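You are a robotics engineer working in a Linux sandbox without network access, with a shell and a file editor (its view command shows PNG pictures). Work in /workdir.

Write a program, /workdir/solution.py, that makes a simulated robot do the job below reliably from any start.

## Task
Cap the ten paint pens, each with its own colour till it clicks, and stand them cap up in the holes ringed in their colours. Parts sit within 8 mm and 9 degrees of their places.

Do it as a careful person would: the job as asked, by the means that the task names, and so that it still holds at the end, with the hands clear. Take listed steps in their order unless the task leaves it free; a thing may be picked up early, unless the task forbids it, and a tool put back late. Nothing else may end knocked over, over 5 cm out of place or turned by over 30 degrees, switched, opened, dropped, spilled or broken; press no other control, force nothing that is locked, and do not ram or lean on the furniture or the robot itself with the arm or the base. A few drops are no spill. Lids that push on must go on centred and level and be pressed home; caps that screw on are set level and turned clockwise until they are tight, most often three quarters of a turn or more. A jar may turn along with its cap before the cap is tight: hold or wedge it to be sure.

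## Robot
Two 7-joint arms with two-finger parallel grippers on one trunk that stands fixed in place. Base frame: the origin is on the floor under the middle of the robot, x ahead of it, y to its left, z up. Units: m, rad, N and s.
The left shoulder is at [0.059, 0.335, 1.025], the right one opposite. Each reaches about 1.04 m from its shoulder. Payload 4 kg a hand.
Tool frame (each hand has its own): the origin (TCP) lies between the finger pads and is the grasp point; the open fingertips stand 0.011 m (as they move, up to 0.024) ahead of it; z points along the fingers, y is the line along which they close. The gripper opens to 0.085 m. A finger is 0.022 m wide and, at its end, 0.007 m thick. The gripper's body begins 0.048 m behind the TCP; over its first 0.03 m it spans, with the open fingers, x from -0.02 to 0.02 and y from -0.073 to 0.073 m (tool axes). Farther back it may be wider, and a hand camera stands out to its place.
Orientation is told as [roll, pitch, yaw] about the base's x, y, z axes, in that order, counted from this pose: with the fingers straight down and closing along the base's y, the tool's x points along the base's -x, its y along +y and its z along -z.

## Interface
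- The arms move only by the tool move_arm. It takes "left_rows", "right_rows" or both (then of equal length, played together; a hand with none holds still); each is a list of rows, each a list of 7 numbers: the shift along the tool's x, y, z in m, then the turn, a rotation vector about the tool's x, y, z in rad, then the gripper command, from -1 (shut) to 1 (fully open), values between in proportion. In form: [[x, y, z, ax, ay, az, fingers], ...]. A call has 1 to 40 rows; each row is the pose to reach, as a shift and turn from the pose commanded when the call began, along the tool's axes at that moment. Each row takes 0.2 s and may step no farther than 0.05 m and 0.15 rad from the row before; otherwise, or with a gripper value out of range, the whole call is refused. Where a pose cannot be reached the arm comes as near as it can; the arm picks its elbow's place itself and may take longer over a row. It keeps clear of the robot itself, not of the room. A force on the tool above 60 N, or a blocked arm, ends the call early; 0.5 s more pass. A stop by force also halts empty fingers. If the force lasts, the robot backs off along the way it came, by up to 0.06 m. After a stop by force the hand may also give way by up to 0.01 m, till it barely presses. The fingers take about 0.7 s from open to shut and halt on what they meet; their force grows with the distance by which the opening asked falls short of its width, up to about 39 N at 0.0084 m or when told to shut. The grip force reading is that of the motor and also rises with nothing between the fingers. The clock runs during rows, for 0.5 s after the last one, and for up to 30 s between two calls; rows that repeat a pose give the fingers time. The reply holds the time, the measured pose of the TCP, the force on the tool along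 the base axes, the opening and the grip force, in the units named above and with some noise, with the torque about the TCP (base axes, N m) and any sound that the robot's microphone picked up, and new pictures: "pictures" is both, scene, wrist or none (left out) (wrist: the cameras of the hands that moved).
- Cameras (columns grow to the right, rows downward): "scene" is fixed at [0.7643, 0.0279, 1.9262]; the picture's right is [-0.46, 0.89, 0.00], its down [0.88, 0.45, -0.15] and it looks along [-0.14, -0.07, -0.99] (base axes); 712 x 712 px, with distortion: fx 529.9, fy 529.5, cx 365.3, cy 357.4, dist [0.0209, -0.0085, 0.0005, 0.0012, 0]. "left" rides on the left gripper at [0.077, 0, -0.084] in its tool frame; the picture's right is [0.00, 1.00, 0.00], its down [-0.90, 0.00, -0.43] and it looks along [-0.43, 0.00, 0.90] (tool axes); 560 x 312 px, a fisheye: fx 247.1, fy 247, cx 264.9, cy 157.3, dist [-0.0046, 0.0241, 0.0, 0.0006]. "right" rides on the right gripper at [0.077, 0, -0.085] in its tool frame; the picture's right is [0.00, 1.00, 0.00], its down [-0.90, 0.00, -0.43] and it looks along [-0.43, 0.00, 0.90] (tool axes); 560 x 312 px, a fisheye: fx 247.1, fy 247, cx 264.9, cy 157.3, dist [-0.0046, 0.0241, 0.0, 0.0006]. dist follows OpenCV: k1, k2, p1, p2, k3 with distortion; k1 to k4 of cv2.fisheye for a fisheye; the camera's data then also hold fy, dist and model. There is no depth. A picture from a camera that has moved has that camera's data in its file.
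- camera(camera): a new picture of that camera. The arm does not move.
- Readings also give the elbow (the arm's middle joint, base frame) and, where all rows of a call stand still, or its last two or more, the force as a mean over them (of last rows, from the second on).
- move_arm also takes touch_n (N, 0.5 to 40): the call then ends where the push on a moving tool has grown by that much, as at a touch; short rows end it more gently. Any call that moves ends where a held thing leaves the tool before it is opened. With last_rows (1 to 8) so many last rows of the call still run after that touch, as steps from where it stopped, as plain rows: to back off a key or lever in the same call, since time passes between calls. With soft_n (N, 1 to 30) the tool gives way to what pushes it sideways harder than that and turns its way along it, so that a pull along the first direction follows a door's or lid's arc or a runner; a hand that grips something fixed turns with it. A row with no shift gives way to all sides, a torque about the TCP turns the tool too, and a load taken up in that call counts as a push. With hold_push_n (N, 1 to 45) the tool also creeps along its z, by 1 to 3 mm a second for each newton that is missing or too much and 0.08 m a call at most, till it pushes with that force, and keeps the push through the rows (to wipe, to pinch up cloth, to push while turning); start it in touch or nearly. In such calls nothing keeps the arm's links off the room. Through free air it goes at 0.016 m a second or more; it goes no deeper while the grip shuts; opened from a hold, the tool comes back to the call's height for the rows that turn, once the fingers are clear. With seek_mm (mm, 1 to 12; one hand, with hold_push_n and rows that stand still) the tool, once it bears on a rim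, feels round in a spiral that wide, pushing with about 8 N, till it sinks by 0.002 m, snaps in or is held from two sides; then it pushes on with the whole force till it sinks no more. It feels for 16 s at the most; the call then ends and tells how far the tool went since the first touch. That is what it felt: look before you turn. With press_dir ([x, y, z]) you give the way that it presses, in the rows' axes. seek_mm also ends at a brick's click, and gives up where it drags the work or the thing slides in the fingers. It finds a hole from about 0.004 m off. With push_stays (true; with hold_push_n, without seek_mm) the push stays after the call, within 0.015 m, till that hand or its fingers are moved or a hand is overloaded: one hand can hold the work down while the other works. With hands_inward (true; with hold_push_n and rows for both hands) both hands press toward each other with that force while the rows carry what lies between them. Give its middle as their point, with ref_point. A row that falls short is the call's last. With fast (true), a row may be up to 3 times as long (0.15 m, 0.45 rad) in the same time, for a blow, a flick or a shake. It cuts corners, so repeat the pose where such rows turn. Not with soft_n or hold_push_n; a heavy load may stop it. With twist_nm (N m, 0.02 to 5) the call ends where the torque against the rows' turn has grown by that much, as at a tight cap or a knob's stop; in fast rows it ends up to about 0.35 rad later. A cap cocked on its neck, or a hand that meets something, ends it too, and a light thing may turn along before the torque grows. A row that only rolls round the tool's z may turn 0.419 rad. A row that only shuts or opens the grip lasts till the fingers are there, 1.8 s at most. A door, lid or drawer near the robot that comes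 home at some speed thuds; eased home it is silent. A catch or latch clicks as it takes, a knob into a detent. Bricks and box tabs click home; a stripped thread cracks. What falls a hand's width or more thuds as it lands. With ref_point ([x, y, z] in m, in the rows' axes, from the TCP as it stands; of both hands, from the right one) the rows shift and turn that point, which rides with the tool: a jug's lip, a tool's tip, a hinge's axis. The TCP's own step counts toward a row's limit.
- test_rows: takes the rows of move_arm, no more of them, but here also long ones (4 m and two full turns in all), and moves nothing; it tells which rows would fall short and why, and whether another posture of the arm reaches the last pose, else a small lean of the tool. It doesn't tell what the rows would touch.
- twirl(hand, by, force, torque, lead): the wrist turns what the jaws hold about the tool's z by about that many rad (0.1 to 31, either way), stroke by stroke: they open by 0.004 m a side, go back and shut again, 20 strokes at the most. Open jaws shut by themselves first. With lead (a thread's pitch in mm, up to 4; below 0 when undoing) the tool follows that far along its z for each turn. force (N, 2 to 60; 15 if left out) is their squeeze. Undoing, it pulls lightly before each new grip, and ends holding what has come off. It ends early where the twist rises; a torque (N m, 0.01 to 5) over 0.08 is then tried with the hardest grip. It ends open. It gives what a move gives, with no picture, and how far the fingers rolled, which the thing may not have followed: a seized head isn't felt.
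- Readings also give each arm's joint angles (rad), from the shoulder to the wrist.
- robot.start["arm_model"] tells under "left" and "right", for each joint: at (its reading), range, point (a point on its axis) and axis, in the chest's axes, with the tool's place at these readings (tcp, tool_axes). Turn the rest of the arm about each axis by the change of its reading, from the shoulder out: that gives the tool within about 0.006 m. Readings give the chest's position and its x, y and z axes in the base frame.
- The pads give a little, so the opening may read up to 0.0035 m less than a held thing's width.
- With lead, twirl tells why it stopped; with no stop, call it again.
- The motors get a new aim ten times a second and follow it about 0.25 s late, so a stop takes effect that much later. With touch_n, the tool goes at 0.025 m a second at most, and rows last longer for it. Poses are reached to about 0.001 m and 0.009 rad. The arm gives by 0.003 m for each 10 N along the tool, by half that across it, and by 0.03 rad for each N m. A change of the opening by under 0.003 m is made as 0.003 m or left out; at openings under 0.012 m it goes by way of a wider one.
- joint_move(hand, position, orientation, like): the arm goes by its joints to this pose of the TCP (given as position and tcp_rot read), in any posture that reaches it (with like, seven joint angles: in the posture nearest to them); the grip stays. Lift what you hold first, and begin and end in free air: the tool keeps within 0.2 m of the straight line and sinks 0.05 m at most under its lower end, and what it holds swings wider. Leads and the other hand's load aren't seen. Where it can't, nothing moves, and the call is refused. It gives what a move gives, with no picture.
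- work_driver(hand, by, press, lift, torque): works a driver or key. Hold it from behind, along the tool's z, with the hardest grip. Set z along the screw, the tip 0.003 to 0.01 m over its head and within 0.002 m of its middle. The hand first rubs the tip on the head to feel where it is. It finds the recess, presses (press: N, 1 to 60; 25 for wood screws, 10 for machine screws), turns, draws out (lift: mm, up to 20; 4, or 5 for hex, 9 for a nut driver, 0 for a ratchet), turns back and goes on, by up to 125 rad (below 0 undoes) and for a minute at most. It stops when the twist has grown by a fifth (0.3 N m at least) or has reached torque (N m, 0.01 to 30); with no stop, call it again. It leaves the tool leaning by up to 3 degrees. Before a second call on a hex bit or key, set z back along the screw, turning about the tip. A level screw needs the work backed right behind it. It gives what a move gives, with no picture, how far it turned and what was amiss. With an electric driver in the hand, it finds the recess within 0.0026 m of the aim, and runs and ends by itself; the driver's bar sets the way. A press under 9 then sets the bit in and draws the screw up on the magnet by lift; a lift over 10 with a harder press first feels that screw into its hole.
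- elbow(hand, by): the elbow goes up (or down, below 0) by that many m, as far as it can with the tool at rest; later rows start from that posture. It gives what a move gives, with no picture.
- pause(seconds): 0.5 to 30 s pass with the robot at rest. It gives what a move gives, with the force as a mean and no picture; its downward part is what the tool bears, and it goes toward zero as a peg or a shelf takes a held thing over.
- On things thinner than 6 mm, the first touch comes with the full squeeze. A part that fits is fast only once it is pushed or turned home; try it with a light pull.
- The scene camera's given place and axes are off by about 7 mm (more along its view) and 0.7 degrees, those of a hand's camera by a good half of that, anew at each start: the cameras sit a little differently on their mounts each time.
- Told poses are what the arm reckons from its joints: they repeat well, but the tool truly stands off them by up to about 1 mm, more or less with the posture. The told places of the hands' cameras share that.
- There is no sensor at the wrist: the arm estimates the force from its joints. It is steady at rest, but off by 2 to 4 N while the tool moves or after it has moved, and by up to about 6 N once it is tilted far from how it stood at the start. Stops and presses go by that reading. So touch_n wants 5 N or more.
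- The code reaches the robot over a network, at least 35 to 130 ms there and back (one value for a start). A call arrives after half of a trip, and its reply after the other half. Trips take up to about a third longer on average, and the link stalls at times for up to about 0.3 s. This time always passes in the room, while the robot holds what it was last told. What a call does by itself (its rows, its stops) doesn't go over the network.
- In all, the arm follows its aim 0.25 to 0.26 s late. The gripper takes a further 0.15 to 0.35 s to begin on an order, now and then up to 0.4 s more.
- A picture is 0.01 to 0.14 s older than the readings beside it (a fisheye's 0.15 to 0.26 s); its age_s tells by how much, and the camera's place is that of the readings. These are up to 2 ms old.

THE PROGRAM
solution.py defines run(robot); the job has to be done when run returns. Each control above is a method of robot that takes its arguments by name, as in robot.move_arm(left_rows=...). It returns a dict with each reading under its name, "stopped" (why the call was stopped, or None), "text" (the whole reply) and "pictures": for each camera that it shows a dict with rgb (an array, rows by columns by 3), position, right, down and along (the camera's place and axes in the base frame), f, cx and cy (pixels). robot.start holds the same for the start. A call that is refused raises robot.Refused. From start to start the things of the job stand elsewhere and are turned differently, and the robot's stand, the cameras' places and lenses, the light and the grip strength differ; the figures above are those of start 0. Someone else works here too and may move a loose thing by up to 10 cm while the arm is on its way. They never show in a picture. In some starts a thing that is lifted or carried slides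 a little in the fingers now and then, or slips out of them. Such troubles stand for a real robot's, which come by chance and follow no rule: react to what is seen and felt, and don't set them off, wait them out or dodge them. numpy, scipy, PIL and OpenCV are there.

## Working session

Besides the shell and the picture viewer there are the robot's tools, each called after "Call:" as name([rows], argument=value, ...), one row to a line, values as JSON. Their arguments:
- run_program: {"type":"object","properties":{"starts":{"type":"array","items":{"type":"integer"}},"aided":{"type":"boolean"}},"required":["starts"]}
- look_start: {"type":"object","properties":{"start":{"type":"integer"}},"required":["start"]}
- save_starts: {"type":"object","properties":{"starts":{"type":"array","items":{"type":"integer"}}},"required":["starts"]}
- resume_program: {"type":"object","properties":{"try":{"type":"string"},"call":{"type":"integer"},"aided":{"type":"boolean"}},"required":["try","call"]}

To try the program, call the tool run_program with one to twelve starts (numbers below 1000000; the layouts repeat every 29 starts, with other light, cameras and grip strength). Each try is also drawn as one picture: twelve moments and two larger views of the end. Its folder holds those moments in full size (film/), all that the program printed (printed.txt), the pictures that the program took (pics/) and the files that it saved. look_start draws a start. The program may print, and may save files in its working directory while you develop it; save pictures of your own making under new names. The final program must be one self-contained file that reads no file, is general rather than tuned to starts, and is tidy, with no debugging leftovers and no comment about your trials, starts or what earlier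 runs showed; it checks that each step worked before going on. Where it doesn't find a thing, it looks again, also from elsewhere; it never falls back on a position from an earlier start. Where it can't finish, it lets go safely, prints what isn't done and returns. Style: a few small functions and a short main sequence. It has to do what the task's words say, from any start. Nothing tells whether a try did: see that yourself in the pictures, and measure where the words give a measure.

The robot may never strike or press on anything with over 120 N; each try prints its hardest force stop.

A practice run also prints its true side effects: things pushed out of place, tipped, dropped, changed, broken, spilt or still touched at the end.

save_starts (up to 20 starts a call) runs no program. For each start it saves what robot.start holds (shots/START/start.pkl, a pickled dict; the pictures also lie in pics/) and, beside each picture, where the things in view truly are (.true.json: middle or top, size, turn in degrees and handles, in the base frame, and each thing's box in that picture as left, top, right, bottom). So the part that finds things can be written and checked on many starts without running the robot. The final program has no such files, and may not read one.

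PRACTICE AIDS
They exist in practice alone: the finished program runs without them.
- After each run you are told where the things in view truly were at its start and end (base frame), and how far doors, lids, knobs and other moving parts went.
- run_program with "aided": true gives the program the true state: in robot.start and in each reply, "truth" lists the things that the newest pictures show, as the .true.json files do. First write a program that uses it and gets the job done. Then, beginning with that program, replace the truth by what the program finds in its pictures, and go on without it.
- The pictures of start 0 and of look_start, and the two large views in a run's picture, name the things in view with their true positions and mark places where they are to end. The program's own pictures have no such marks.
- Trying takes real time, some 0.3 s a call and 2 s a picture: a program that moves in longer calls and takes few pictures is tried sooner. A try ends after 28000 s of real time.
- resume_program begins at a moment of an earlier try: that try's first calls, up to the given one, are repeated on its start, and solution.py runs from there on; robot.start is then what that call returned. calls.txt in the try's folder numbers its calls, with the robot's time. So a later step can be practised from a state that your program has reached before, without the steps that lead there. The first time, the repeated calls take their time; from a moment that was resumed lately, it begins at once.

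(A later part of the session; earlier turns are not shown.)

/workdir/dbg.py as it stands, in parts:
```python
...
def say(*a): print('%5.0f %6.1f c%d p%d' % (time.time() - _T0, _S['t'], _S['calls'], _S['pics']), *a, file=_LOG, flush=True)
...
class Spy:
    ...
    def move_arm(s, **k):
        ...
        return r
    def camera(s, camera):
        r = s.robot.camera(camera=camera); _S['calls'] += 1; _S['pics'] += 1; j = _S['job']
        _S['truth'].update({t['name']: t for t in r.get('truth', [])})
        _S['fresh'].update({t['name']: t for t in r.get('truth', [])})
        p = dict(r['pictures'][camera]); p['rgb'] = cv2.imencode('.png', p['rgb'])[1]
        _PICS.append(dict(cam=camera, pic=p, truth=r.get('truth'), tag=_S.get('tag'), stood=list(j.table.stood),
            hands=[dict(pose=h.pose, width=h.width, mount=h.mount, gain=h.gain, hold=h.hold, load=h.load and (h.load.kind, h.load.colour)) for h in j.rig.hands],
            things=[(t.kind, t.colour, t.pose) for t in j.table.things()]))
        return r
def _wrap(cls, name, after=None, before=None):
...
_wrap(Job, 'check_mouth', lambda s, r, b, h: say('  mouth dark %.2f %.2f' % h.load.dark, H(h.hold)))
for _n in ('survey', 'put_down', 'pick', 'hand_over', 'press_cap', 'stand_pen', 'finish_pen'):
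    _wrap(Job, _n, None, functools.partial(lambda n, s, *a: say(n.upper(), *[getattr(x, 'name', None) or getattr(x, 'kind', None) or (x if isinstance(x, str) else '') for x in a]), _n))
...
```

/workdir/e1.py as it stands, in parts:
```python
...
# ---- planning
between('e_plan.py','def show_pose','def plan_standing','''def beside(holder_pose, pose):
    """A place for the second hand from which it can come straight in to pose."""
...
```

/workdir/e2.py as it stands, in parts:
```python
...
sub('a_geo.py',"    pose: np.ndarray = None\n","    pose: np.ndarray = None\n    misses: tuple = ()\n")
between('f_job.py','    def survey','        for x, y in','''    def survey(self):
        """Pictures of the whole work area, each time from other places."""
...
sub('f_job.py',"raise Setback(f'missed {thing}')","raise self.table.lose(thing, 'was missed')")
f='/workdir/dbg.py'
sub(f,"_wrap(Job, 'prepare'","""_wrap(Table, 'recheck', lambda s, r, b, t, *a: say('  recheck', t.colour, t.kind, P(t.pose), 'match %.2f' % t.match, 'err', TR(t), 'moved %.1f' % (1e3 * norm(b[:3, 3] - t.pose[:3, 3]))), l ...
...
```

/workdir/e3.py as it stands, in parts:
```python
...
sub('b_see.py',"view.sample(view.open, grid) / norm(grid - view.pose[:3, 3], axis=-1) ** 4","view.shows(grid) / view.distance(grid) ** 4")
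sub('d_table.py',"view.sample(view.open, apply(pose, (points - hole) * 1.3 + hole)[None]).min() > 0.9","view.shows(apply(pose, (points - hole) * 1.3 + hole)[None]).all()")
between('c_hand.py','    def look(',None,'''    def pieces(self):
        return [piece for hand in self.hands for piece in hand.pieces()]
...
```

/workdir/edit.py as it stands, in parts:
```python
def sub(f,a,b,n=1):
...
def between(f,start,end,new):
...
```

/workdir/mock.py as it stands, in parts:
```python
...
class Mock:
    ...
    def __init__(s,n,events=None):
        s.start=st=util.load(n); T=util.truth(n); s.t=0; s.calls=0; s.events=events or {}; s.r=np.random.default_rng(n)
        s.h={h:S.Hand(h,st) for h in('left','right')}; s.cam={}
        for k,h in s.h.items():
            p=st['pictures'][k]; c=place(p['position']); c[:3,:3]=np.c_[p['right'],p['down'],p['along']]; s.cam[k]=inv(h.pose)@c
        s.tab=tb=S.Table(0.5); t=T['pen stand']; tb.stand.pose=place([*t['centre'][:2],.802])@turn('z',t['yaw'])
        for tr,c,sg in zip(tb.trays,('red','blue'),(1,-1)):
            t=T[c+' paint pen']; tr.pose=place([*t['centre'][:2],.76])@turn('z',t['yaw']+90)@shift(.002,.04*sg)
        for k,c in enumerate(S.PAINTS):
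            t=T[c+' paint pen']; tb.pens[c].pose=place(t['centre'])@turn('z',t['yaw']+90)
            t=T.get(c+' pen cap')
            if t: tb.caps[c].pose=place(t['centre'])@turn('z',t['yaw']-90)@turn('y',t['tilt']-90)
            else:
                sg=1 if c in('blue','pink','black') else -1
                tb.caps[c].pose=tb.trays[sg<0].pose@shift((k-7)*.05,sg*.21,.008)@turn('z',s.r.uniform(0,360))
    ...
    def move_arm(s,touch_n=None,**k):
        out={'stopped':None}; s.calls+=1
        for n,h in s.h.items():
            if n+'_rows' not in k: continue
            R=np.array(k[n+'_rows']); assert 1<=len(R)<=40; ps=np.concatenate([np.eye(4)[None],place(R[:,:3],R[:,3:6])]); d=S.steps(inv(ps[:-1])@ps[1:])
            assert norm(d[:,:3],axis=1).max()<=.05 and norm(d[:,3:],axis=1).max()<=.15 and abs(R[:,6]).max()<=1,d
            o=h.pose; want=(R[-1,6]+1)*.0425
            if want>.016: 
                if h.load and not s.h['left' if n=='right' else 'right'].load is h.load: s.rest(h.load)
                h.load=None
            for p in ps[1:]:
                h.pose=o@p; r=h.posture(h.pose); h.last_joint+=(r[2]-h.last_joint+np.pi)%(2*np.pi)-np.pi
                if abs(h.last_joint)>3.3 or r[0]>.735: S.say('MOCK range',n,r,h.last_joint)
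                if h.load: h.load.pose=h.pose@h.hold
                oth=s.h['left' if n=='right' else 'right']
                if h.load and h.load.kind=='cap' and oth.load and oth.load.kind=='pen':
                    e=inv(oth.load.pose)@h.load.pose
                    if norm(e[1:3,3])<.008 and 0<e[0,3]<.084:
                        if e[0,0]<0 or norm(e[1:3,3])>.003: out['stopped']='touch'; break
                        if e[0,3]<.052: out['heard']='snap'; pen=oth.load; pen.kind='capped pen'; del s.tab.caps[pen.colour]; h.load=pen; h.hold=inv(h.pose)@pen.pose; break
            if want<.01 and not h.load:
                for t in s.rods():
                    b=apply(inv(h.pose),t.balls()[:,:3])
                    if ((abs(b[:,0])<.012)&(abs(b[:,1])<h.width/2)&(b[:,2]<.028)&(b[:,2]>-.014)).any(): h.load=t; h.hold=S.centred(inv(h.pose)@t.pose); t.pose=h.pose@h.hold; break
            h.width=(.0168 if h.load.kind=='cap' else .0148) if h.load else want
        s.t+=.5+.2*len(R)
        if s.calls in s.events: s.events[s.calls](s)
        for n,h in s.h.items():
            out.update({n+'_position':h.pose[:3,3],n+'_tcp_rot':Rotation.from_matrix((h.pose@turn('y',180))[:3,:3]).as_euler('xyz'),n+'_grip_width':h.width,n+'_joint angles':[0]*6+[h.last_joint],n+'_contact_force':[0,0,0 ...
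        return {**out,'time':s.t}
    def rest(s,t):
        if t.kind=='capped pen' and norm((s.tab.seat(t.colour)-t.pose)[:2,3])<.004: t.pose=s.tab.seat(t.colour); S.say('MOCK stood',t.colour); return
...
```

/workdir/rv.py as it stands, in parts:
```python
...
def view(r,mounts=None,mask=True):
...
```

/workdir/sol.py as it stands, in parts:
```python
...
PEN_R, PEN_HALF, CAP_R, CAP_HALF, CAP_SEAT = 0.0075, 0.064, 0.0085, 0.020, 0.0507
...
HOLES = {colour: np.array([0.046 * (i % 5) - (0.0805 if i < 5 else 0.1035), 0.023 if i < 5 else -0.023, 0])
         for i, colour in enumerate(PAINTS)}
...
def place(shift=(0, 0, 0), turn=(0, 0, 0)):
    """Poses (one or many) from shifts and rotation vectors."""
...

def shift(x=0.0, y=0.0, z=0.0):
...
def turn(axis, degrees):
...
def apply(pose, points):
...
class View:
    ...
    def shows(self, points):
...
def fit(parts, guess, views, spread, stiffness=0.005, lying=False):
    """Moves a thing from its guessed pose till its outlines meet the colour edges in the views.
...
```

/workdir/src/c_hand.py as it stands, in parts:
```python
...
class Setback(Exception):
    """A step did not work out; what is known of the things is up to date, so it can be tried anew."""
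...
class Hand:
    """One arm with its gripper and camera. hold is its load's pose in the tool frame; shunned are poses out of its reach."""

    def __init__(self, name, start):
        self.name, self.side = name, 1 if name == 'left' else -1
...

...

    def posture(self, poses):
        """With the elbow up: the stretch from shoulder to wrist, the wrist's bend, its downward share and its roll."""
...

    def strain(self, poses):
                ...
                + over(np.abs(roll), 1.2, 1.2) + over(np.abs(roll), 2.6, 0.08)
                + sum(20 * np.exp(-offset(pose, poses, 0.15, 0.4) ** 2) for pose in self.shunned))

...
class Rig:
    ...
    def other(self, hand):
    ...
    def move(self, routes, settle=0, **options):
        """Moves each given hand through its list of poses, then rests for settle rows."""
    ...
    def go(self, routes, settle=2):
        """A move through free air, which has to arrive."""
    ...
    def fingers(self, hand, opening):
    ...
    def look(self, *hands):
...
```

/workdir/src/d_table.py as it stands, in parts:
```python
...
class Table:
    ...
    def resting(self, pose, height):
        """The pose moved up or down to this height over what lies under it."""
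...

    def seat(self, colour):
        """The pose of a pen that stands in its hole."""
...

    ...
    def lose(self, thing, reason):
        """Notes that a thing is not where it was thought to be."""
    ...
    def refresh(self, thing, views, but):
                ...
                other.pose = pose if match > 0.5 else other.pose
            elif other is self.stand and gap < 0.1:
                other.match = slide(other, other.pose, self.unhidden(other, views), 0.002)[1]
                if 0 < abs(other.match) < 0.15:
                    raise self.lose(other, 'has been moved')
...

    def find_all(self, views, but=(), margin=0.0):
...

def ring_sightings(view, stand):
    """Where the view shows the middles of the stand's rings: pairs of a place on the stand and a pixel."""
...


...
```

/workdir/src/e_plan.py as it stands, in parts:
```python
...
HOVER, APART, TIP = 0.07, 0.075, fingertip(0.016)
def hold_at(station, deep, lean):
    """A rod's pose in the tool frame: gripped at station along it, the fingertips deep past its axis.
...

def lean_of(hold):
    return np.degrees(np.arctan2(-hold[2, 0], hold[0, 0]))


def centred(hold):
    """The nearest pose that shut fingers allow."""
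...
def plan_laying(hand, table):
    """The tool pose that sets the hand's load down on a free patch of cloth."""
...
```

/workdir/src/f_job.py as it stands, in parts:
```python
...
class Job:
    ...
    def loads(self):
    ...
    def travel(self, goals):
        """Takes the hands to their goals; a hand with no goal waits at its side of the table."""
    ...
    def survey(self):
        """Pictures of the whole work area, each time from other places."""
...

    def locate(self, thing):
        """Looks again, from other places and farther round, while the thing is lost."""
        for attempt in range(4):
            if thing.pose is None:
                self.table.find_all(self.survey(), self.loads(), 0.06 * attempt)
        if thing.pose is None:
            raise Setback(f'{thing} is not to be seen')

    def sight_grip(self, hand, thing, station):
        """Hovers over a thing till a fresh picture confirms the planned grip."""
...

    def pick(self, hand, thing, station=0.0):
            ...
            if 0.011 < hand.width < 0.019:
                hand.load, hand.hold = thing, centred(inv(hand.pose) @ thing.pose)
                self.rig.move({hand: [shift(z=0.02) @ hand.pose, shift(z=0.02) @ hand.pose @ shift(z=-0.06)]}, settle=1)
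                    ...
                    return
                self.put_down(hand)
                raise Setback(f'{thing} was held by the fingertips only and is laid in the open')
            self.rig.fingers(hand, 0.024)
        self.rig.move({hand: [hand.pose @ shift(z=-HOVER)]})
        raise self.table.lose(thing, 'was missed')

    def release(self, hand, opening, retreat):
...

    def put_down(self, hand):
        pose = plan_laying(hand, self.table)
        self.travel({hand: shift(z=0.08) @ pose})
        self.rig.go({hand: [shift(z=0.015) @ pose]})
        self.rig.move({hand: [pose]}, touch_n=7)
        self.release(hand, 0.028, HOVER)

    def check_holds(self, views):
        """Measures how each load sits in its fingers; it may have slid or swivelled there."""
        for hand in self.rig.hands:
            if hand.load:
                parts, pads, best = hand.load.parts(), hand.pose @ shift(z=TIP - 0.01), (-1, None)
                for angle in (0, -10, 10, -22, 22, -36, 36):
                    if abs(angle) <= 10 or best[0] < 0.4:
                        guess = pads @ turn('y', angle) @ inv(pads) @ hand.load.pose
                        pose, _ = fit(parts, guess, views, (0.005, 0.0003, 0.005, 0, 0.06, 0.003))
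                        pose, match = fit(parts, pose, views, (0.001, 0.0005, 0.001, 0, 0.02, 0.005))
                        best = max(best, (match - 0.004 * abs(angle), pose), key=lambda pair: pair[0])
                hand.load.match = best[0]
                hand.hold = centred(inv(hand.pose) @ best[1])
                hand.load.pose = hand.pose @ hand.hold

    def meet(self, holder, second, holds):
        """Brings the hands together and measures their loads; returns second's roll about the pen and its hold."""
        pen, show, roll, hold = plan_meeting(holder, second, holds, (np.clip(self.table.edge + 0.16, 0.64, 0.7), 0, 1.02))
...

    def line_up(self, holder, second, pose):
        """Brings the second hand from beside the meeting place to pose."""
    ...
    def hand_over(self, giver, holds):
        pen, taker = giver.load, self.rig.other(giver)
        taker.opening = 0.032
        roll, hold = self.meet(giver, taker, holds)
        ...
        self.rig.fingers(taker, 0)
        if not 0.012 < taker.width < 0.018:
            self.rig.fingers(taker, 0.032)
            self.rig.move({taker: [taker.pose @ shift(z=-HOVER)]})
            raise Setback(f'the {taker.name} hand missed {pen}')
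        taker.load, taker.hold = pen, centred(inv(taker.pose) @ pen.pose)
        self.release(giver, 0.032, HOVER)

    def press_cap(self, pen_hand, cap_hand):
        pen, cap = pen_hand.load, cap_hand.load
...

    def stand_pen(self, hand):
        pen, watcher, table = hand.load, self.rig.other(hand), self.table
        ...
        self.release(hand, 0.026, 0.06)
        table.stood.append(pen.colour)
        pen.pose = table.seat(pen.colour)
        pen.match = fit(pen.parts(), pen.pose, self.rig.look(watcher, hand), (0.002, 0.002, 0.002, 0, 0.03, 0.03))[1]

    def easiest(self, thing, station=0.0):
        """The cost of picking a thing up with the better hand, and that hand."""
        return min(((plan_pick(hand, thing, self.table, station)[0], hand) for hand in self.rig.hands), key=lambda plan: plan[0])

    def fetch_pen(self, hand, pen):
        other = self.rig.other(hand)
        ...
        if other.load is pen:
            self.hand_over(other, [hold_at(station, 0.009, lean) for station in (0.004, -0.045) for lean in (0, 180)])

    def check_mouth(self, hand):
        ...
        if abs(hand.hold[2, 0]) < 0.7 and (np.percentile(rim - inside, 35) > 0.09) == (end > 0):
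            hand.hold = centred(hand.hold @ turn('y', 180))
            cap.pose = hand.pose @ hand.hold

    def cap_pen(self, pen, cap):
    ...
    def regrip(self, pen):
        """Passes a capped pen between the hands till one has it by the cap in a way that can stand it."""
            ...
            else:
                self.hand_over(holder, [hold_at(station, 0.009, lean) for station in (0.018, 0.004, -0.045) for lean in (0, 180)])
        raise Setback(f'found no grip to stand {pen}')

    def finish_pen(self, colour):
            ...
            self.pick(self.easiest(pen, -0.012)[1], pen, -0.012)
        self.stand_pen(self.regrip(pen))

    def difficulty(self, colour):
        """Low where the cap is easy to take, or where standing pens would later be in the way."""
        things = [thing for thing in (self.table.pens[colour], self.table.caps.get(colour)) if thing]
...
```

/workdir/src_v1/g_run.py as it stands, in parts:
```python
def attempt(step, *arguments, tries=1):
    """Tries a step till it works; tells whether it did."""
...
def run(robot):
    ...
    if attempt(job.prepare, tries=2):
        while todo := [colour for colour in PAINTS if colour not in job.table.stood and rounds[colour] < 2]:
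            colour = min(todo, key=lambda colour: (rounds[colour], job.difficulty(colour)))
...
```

```bash
cd /workdir && python3 - <<'E'
from edit import *
sub('c_hand.py',"sum(20 * np.exp","sum(6 * np.exp")
sub('c_hand.py',"shunned are poses out of its reach.","shunned are poses that led to a setback.")
sub('d_table.py',"    def seat(self","""    def settled(self, thing):
        \"\"\"The pose that a thing takes when it is let go just over the table.\"\"\"
        x, y, z = thing.pose[:3, 0]
        level = place(thing.pose[:3, 3]) @ turn('z', np.degrees(np.arctan2(y, x)))
        if abs(z) < 0.7:
            return self.resting(level, CAP_R)
        return self.resting(level, CAP_HALF if thing.kind == 'cap' else PEN_HALF) @ turn('y', -90 * np.sign(z))

    def seat(self""")
sub('d_table.py',"elif other is self.stand and gap < 0.1:","elif other is self.stand and gap < 0.15:")
sub('d_table.py',"if 0 < abs(other.match) < 0.15:","if other.match < 0.15 and sum(view.shows(apply(other.pose, np.array([list(HOLES.values())]))).sum() for view in views) > 3:")
sub('e_plan.py',"def lean_of(hold):","""def holds_across(*stations):
    return [hold_at(station, 0.009, lean) for station in stations for lean in (0, 180)]


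def lean_of(hold):""")
sub('f_job.py',"[hold_at(station, 0.009, lean) for station in (0.004, -0.045) for lean in (0, 180)]","holds_across(0.004, -0.045)")
sub('f_job.py',"[hold_at(station, 0.009, lean) for station in (0.018, 0.004, -0.045) for lean in (0, 180)]","holds_across(0.018, 0.004, -0.045)")
between('f_job.py',"    def locate(self","    def sight_grip",'''    def locate(self, thing):
        """Looks again, from other places and farther round, while the thing is lost."""
        for margin in (0.05, 0.1, 0.15):
            if thing.pose is None:
                self.table.find_all(self.survey(), self.loads(), margin)
        if thing.pose is None:
            raise Setback(f'{thing} is not to be seen')

''')
between('f_job.py',"    def put_down(self","    def meet",'''    def put_down(self, hand):
        """Lays the load on a free patch of cloth; a pen that is held by its end changes hands first."""
        load = hand.load
        if load.kind == 'capped pen' and abs(hand.hold[2, 0]) > 0.5 and attempt(self.hand_over, hand, holds_across(-0.012, -0.03)):
            hand = self.rig.other(hand)
        if hand.load:
            pose = plan_laying(hand, self.table)
            self.travel({hand: shift(z=0.08) @ pose})
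            self.rig.go({hand: [shift(z=0.03) @ pose]})
            self.rig.move({hand: [shift(z=-0.002) @ pose]}, touch_n=7)
            load.pose = self.table.settled(load)
            self.release(hand, 0.028, HOVER)

    def check_holds(self, views):
        """Measures how each load sits in its fingers; it may have slid or swivelled there."""
        for hand in self.rig.hands:
            if hand.load:
                pose, match = fit_held(hand, views)
                hand.load.match = match
                if match < 0.22:
                    raise Setback(f'{hand.load} does not show in the {hand.name} hand')
                hand.take(hand.load, pose)

''')
sub('c_hand.py',"    def posture(self",'''    def take(self, thing, pose):
        """Notes that the fingers hold a thing in about this pose."""
        self.load, self.hold = thing, centred(inv(self.pose) @ pose)
        thing.pose = self.pose @ self.hold

    def posture(self''')
sub('f_job.py',"hand.load, hand.hold = thing, centred(inv(hand.pose) @ thing.pose)","hand.take(thing, thing.pose)")
sub('f_job.py',"taker.load, taker.hold = pen, centred(inv(taker.pose) @ pen.pose)","taker.take(pen, pen.pose)")
sub('f_job.py',"taker.opening = 0.032","taker.opening = 0.044")
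sub('f_job.py',"""        if not 0.012 < taker.width < 0.018:
            self.rig.fingers(taker, 0.032)
            self.rig.move({taker: [taker.pose @ shift(z=-HOVER)]})
""","""        if not 0.012 < taker.width < 0.021:
            self.release(taker, 0.044, HOVER)
""")
sub('f_job.py',"""            hand.hold = centred(hand.hold @ turn('y', 180))
            cap.pose = hand.pose @ hand.hold
""","""            hand.take(cap, cap.pose @ turn('y', 180))
""")
between('f_job.py',"    def press_cap(self","    def stand_pen",'''    def push_home(self, hand, home, pen):
        """Feels the cap onto the pen and pushes, harder each time, till it clicks. Returns how far short it stays."""
        inward = -pen.pose[:3, 0]
        for push in (0.026, 0.038, 0.050):
            reply = self.rig.move({hand: [place(0.014 * inward) @ home]}, touch_n=9)
            short = (home[:3, 3] - hand.pose[:3, 3]) @ inward
            if 'snap' not in str(reply.get('heard')):
                if not reply['stopped'] or short > 0.012:
                    break
                depths = [*np.arange(0.006, push, 0.006), push, push, push / 2, 0.002]
                reply = self.rig.move({hand: [place(depth * inward) @ hand.pose for depth in depths]})
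            if 'snap' in str(reply.get('heard')):
                return None
        return short

    def press_cap(self, pen_hand, cap_hand):
        pen, cap = pen_hand.load, cap_hand.load
        roll, _ = self.meet(pen_hand, cap_hand, [cap_hand.hold @ shift(x=-CAP_SEAT)])
        home, outward = pen.pose @ turn('x', roll) @ shift(x=CAP_SEAT) @ inv(cap_hand.hold), pen.pose[:3, 0]
        self.line_up(pen_hand, cap_hand, place(0.045 * outward) @ home)
        short = self.push_home(cap_hand, home, pen)
        if short is not None:
            self.rig.move({cap_hand: [place(0.06 * outward) @ home]})
            if short > 0.028:  # the nib met the closed end
                cap_hand.take(cap, cap.pose @ turn('y', 180))
            raise Setback(f'{cap} did not click; it stopped {short * 1000:.0f} mm short')
        pen.kind = 'capped pen'
        del self.table.caps[pen.colour]
        self.release(cap_hand, 0.032, HOVER)

''')
between('f_job.py',"        table.stood.append(pen.colour)","    def easiest",'''        table.stood.append(pen.colour)
        pen.pose = table.seat(pen.colour)
        pen.match = fit(pen.parts()[-1:], pen.pose, self.rig.look(watcher, hand), (0.002, 0.002, 0.002, 0, 0.03, 0.03))[1]
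        if pen.match < 0.2:
            self.rig.move({hand: [shift(z=0.06) @ hand.pose]})
            table.stood.remove(pen.colour)
            raise table.lose(pen, 'does not stand in its hole')

''')
sub('f_job.py',"""                self.put_down(hand)
        if pen.kind == 'pen':""","""                self.put_down(hand)
            elif hand.load:
                hand.shunned.append(hand.pose)
        if pen.kind == 'pen':""")
sub('f_job.py',"""        self.stand_pen(self.regrip(pen))
""","""        self.stand_pen(self.regrip(pen))
        for hand in self.rig.hands:
            hand.shunned.clear()
""")
sub('d_table.py',"def ring_sightings",'''def fit_held(hand, views):
    """Fits a hand's load, which can only slide and swivel between the pads. Returns its pose and the match."""
    parts, pads, best = hand.load.parts(), hand.pose @ shift(z=TIP - 0.01), (None, -1)
    for angle, depth in itertools.product((0, -10, 10, -22, 22, -36, 36), (0, -0.012, 0.012)):
        if (abs(angle) <= 10 and not depth) or best[1] < 0.4:
            guess = pads @ shift(z=depth) @ turn('y', angle) @ inv(pads) @ hand.load.pose
            pose, _ = fit(parts, guess, views, (0.005, 0.0003, 0.005, 0, 0.06, 0.003))
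            pose, match = fit(parts, pose, views, (0.001, 0.0005, 0.001, 0, 0.02, 0.005))
            best = max(best, (pose, match - 0.003 * abs(angle) - 4 * abs(depth)), key=lambda found: found[1])
    return best


def ring_sightings''')
sub('g_run.py',"rounds[colour] < 2","rounds[colour] < 4")
sub('g_run.py',"tries=5","tries=4")
# debugging
sub('/workdir/dbg.py',"""    def camera(s, camera):""","""    def test_rows(s, **k):
        r = s.robot.test_rows(**k); _S['calls'] += 1
        if 'short' in r['text']: say('  SHORT', r['text'][:230].replace('\\n', ' | '))
        return r
    def _other(s, name, **k):
        r = getattr(s.robot, name)(**k); _S['calls'] += 1; _S['t'] = r['time']; _S['fresh'] = {}
        say('   mv', name.upper(), k['hand'], r['stopped'] or '', np.array(r[k['hand'] + '_joint angles'])); return r
    def elbow(s, **k): return s._other('elbow', **k)
    def joint_move(s, **k): return s._other('joint_move', **k)
    def camera(s, camera):""")
sub('/workdir/dbg.py',"for _n in ('survey',","_wrap(Rig, 'unwind', None, lambda s: say('UNWIND'))\n_wrap(Job, 'push_home', lambda s, r, b, h, home, pen: say('  pushed', r, 'end %.1f' % (1e3 * (home[:3, 3] - h.pose[:3, 3]) @ -pen.pose[:3, 0])))\nfor _n in ('survey',")
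sub('/workdir/mock.py',"    def rest(s,t):","    def test_rows(s,**k): return {'text':'every row is in reach'}\n    def rest(s,t):")
sub('/workdir/mock.py',"n+'_joint angles':[0]*6+[h.last_joint]","n+'_elbow':h.shoulder+(0,0,.4),n+'_joint angles':[1]*6+[h.last_joint]")
sub('/workdir/mock.py',"s.cam[k]=inv(h.pose)@c","s.cam[k]=inv(h.pose)@c; h.last_joint=h.joints[6]")
sub('/workdir/mock.py',"h.last_joint+=(r[2]","h.last_joint+=(r[3]")
sub('/workdir/mock.py',"    def rest(s,t):","    def elbow(s,hand,by): return s.move_arm()\n    def rest(s,t):")
sub('/workdir/mock.py',"s.t+=.5+.2*len(R)","s.t+=1")
E
bash mk.sh; (timeout 560 python3 mock.py 1; grep -c . log.txt; grep "SETBACK\|MOCK\|Trace" log.txt | head -20; tail -3 log.txt)
```

```text
All ten pens are capped and stand in their holes.
515
   74   31.0 c63 p21 MOCK stood pink
   81   57.0 c105 p32 MOCK stood black
   88   83.0 c147 p43 MOCK stood red
   95  109.0 c189 p54 MOCK stood purple
  103  141.0 c240 p67 MOCK stood brown
  110  167.0 c282 p78 MOCK stood yellow
  117  193.0 c324 p89 MOCK stood blue
  124  219.0 c366 p100 MOCK stood green
  131  245.0 c408 p111 MOCK stood teal
  138  271.0 c450 p122 MOCK stood orange
  138  273.0 c454 p124   stood match 0.62 [ 0.1 -0.1  0. ]
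  138  274.0 c456 p124    mv 15    l* p[ 592.  420. 1000.] w32.0 F[0 0 0] q[1.  1.  1.  1.  0.2] r* p[ 592. -420. 1000.] w26.0 F[0 0 0] q[1.  1.  1.  1.  0.2]
  138  274.0 c456 p124 END
```

```bash
cd /workdir && ls && wc -l src/*.py solution.py && cat mk.sh lg.sh ctx.sh && cat dbg.py
```

```text
base.py
c1.py
c2.py
c3.py
cache
cols.pkl
cols2.pkl
ctx.sh
dbg.py
e1.py
e2.py
e3.py
edit.py
ev_find.py
ev_hand.out
ev_hand.py
ev_near.py
exp.py
exp2.py
joints.pkl
kin.py
lg.sh
log.txt
mk.sh
mkcache.py
mock.py
model.py
outl.py
pics
pics.pkl
probe1.py
probe2.py
runs
rv.py
shots
show.py
sol.py
sol_ev.py
solution.py
src
src_v1
start0
states.pkl
t1.py
t2.py
t25.py
t3.py
t30.py
t31.py
t32.py
t33.py
t34.py
t35.py
t36.py
t37.py
t38.py
t39.py
t4.py
t40.py
t41.py
t42.py
t43.py
t44.py
t45.py
t46.py
t47.py
t48.py
t49.py
t50.py
t51.py
t52.py
t53.py
t54.py
tk.py
tv1.py
tv2.py
tv3.py
tv4.py
util.py
v
variants.py
vis0.py
   139 src/a_geo.py
   209 src/b_see.py
   234 src/c_hand.py
   178 src/d_table.py
   183 src/e_plan.py
   287 src/f_job.py
    24 src/g_run.py
  1341 solution.py
  2595 total
cd /workdir; cat src/*.py > sol.py; cat sol.py dbg.py $1 > solution.py; python3 -c "import solution"
# usage: lg.sh run  -> condensed log after prepare
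sed -n '/mounts/,$p' /workdir/runs/$1/log.txt | grep -v "   mv" | sed 's/array//; s/  */ /g' | cut -c1-170
# usage: ctx.sh run pattern before [max]
grep -m${4:-9} -B$3 "SETBACK.*$2" /workdir/runs/$1/log.txt | sed 's/q\[[^]]*\]//g; s/stopped in row.*tool got/TOUCH/; s/array//; s/  */ /g' | cut -c1-190

# ======== practice instrumentation
import pickle, time, traceback, functools
np.set_printoptions(suppress=True, precision=1, linewidth=200)
_LOG = open('log.txt', 'w'); _T0 = time.time(); _S = dict(t=0, calls=0, pics=0, truth={}, job=None); _PICS = []
def say(*a): print('%5.0f %6.1f c%d p%d' % (time.time() - _T0, _S['t'], _S['calls'], _S['pics']), *a, file=_LOG, flush=True)
def P(p): return None if p is None else np.r_[p[:3, 3] * 1e3, np.degrees(np.arctan2(p[1, 0], p[0, 0])), np.degrees(np.arcsin(p[2, 0].clip(-1,1)))]
def H(h): return np.r_[h[0, 3] * 1e3, h[2, 3] * 1e3, np.degrees(np.arctan2(-h[2, 0], h[0, 0]))]
def TR(thing):
    n = 'pen stand' if thing.kind == 'stand' else thing.colour + (' pen cap' if thing.kind == 'cap' else ' paint pen'); t = _S['truth'].get(n)
    if not t or thing.pose is None: return None
    return thing.pose[:3, 3] * 1e3 - np.array(t['centre']) * 1e3 - ([0, 0, 21] if thing.kind == 'stand' else 0)
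def TH(h):
    t = _S['fresh'].get(h.load.colour + (' pen cap' if h.load.kind == 'cap' else ' paint pen'))
    if not t: return None
    q = inv(h.pose) @ np.r_[t['centre'], 1]; a = np.radians(t['yaw'] + 90); e = np.radians(t['tilt'])
    return np.r_[q[[0, 2]] * 1e3, q[1] * 1e3], t['tilt'], round(np.degrees(np.arccos(h.load.pose[2, 0])))
class Spy:
    def __init__(s, robot): s.robot = robot; s.start = robot.start; s.Refused = robot.Refused
    def move_arm(s, **k):
        r = s.robot.move_arm(**k); _S['fresh'] = {}; _S['t'] = r['time']; _S['calls'] += 1
        hs = [h for h in ('left', 'right') if h + '_rows' in k]
        say('   mv', len(k[hs[0] + '_rows']), {a: b for a, b in k.items() if 'rows' not in a} or '', r['stopped'] or '', r.get('heard') or '',
            *['%s%s p%s w%.1f F%s q%s' % (h[0], '*' * (h in hs), np.array(r[h + '_position']) * 1e3, r[h + '_grip_width'] * 1e3, np.array(r[h + '_contact_force']), np.array(r[h + '_joint angles'])[2:]) for h in ('left', 'right') if h in hs or 'touch_n' in k])
        return r
    def test_rows(s, **k):
        r = s.robot.test_rows(**k); _S['calls'] += 1
        if 'short' in r['text']: say('  SHORT', r['text'][:230].replace('\n', ' | '))
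        return r
    def _other(s, name, **k):
        r = getattr(s.robot, name)(**k); _S['calls'] += 1; _S['t'] = r['time']; _S['fresh'] = {}
        say('   mv', name.upper(), k['hand'], r['stopped'] or '', np.array(r[k['hand'] + '_joint angles'])); return r
    def elbow(s, **k): return s._other('elbow', **k)
    def joint_move(s, **k): return s._other('joint_move', **k)
    def camera(s, camera):
        r = s.robot.camera(camera=camera); _S['calls'] += 1; _S['pics'] += 1; j = _S['job']
        _S['truth'].update({t['name']: t for t in r.get('truth', [])})
        _S['fresh'].update({t['name']: t for t in r.get('truth', [])})
        p = dict(r['pictures'][camera]); p['rgb'] = cv2.imencode('.png', p['rgb'])[1]
        _PICS.append(dict(cam=camera, pic=p, truth=r.get('truth'), tag=_S.get('tag'), stood=list(j.table.stood),
            hands=[dict(pose=h.pose, width=h.width, mount=h.mount, gain=h.gain, hold=h.hold, load=h.load and (h.load.kind, h.load.colour)) for h in j.rig.hands],
            things=[(t.kind, t.colour, t.pose) for t in j.table.things()]))
        return r
def _wrap(cls, name, after=None, before=None):
    f = getattr(cls, name)
    def g(s, *a, **k):
        old = _S.get('tag')
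        if cls is Job: _S['tag'] = name if name not in ('check_holds',) else old
        b = before(s, *a, **k) if before else None
        try: r = f(s, *a, **k)
        except Setback as e:
            if not hasattr(e, 'said'): say('SETBACK', e); e.said = 1
            raise
        finally: _S['tag'] = old
        if after: after(s, r, b, *a, **k)
        return r
    setattr(cls, name, g)
_init = Job.__init__
def _jinit(s, robot): _init(s, Spy(robot)); _S['job'] = s
Job.__init__ = _jinit
_wrap(Table, 'find', lambda s, r, b, t, *a: say('  find', t.colour, t.kind, P(t.pose), 'match %.2f' % t.match, 'err', TR(t)))
_wrap(Table, 'recheck', lambda s, r, b, t, *a: say('  recheck', t.colour, t.kind, P(t.pose), 'match %.2f' % t.match, 'err', TR(t), 'moved %.1f' % (1e3 * norm(b[:3, 3] - t.pose[:3, 3]))), lambda s, t, v: t.pose)
_wrap(Table, 'lose', None, lambda s, t, r: say('  lose', t.colour, t.kind, P(t.pose), 'match %.2f' % t.match, 'err', TR(t)))
_wrap(Job, 'prepare', lambda s, *a: say('mounts', solve_mounts.last[0].x * 1e3, 'rms %.2f' % solve_mounts.last[0].fun[:-18].std(), [len(x[1]) for x in solve_mounts.last[1]]))
_wrap(Job, 'sight_grip', lambda s, r, b, h, t, st: say('  grip', h.name, t.colour, t.kind, 'cost %.1f' % plan_pick.last[0], plan_pick.last[1] * [1e3, 1e3, 1, 1], 'gap %.1f' % (plan_pick.last[2] * 1e3), 'open %.1f' % (r[1] * 1e3)))
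_wrap(Job, 'check_holds', lambda s, r, b, v: [say('  hold', h.name, h.load.kind, b[h], '->', H(h.hold), 'match %.2f' % h.load.match, 'true', TH(h)) for h in s.rig.hands if h.load], lambda s, v: {h: H(h.hold) for h in s.rig.hands if h.load})
_wrap(Job, 'meet', lambda s, r, *a: say('  meet cost %.1f roll' % plan_meeting.last, r[0], H(r[1]), 'pen', P(a[1].load.pose)))
_wrap(Job, 'check_mouth', lambda s, r, b, h: say('  mouth dark %.2f %.2f' % h.load.dark, H(h.hold)))
_wrap(Rig, 'unwind', None, lambda s: say('UNWIND'))
_wrap(Job, 'push_home', lambda s, r, b, h, home, pen: say('  pushed', r, 'end %.1f' % (1e3 * (home[:3, 3] - h.pose[:3, 3]) @ -pen.pose[:3, 0])))
for _n in ('survey', 'put_down', 'pick', 'hand_over', 'press_cap', 'stand_pen', 'finish_pen'):
    _wrap(Job, _n, None, functools.partial(lambda n, s, *a: say(n.upper(), *[getattr(x, 'name', None) or getattr(x, 'kind', None) or (x if isinstance(x, str) else '') for x in a]), _n))
_mv = Rig.move
def _move(s, goals, *a, **k):
    if len(goals) > 1:
        c = crowding(goals); n = len(next(iter(goals.values())))
        if c > 1 or n > 3: say('  ROUTE', n, 'crowding %.1f' % c)
    return _mv(s, goals, *a, **k)
Rig.move = _move
_wrap(Job, 'stand_pen', lambda s, r, b, h: say('  stood match %.2f' % s.table.pens[s.table.stood[-1]].match, TR(s.table.pens[s.table.stood[-1]])))
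_STATES = {}
_wrap(Job, 'finish_pen', None, lambda s, c: _STATES.__setitem__(_S['calls'], pickle.dumps((c, s.table.edge, s.table.stood, [(t.kind, t.colour, t.pose) for t in [s.table.stand, *s.table.trays, *s.table.pens.values(), *s.table.caps.values()]], [{**h.__dict__, 'load': h.load and (h.load.kind, h.load.colour)} for h in s.rig.hands]))))
_run = run
def run(robot):
    try: (globals().get('probe') or _run)(robot)
    except Exception: say(traceback.format_exc()); print(traceback.format_exc()[-300:])
    finally: say('END'); pickle.dump(_PICS, open('pics.pkl', 'wb')); pickle.dump(_STATES, open('states.pkl', 'wb'))
```

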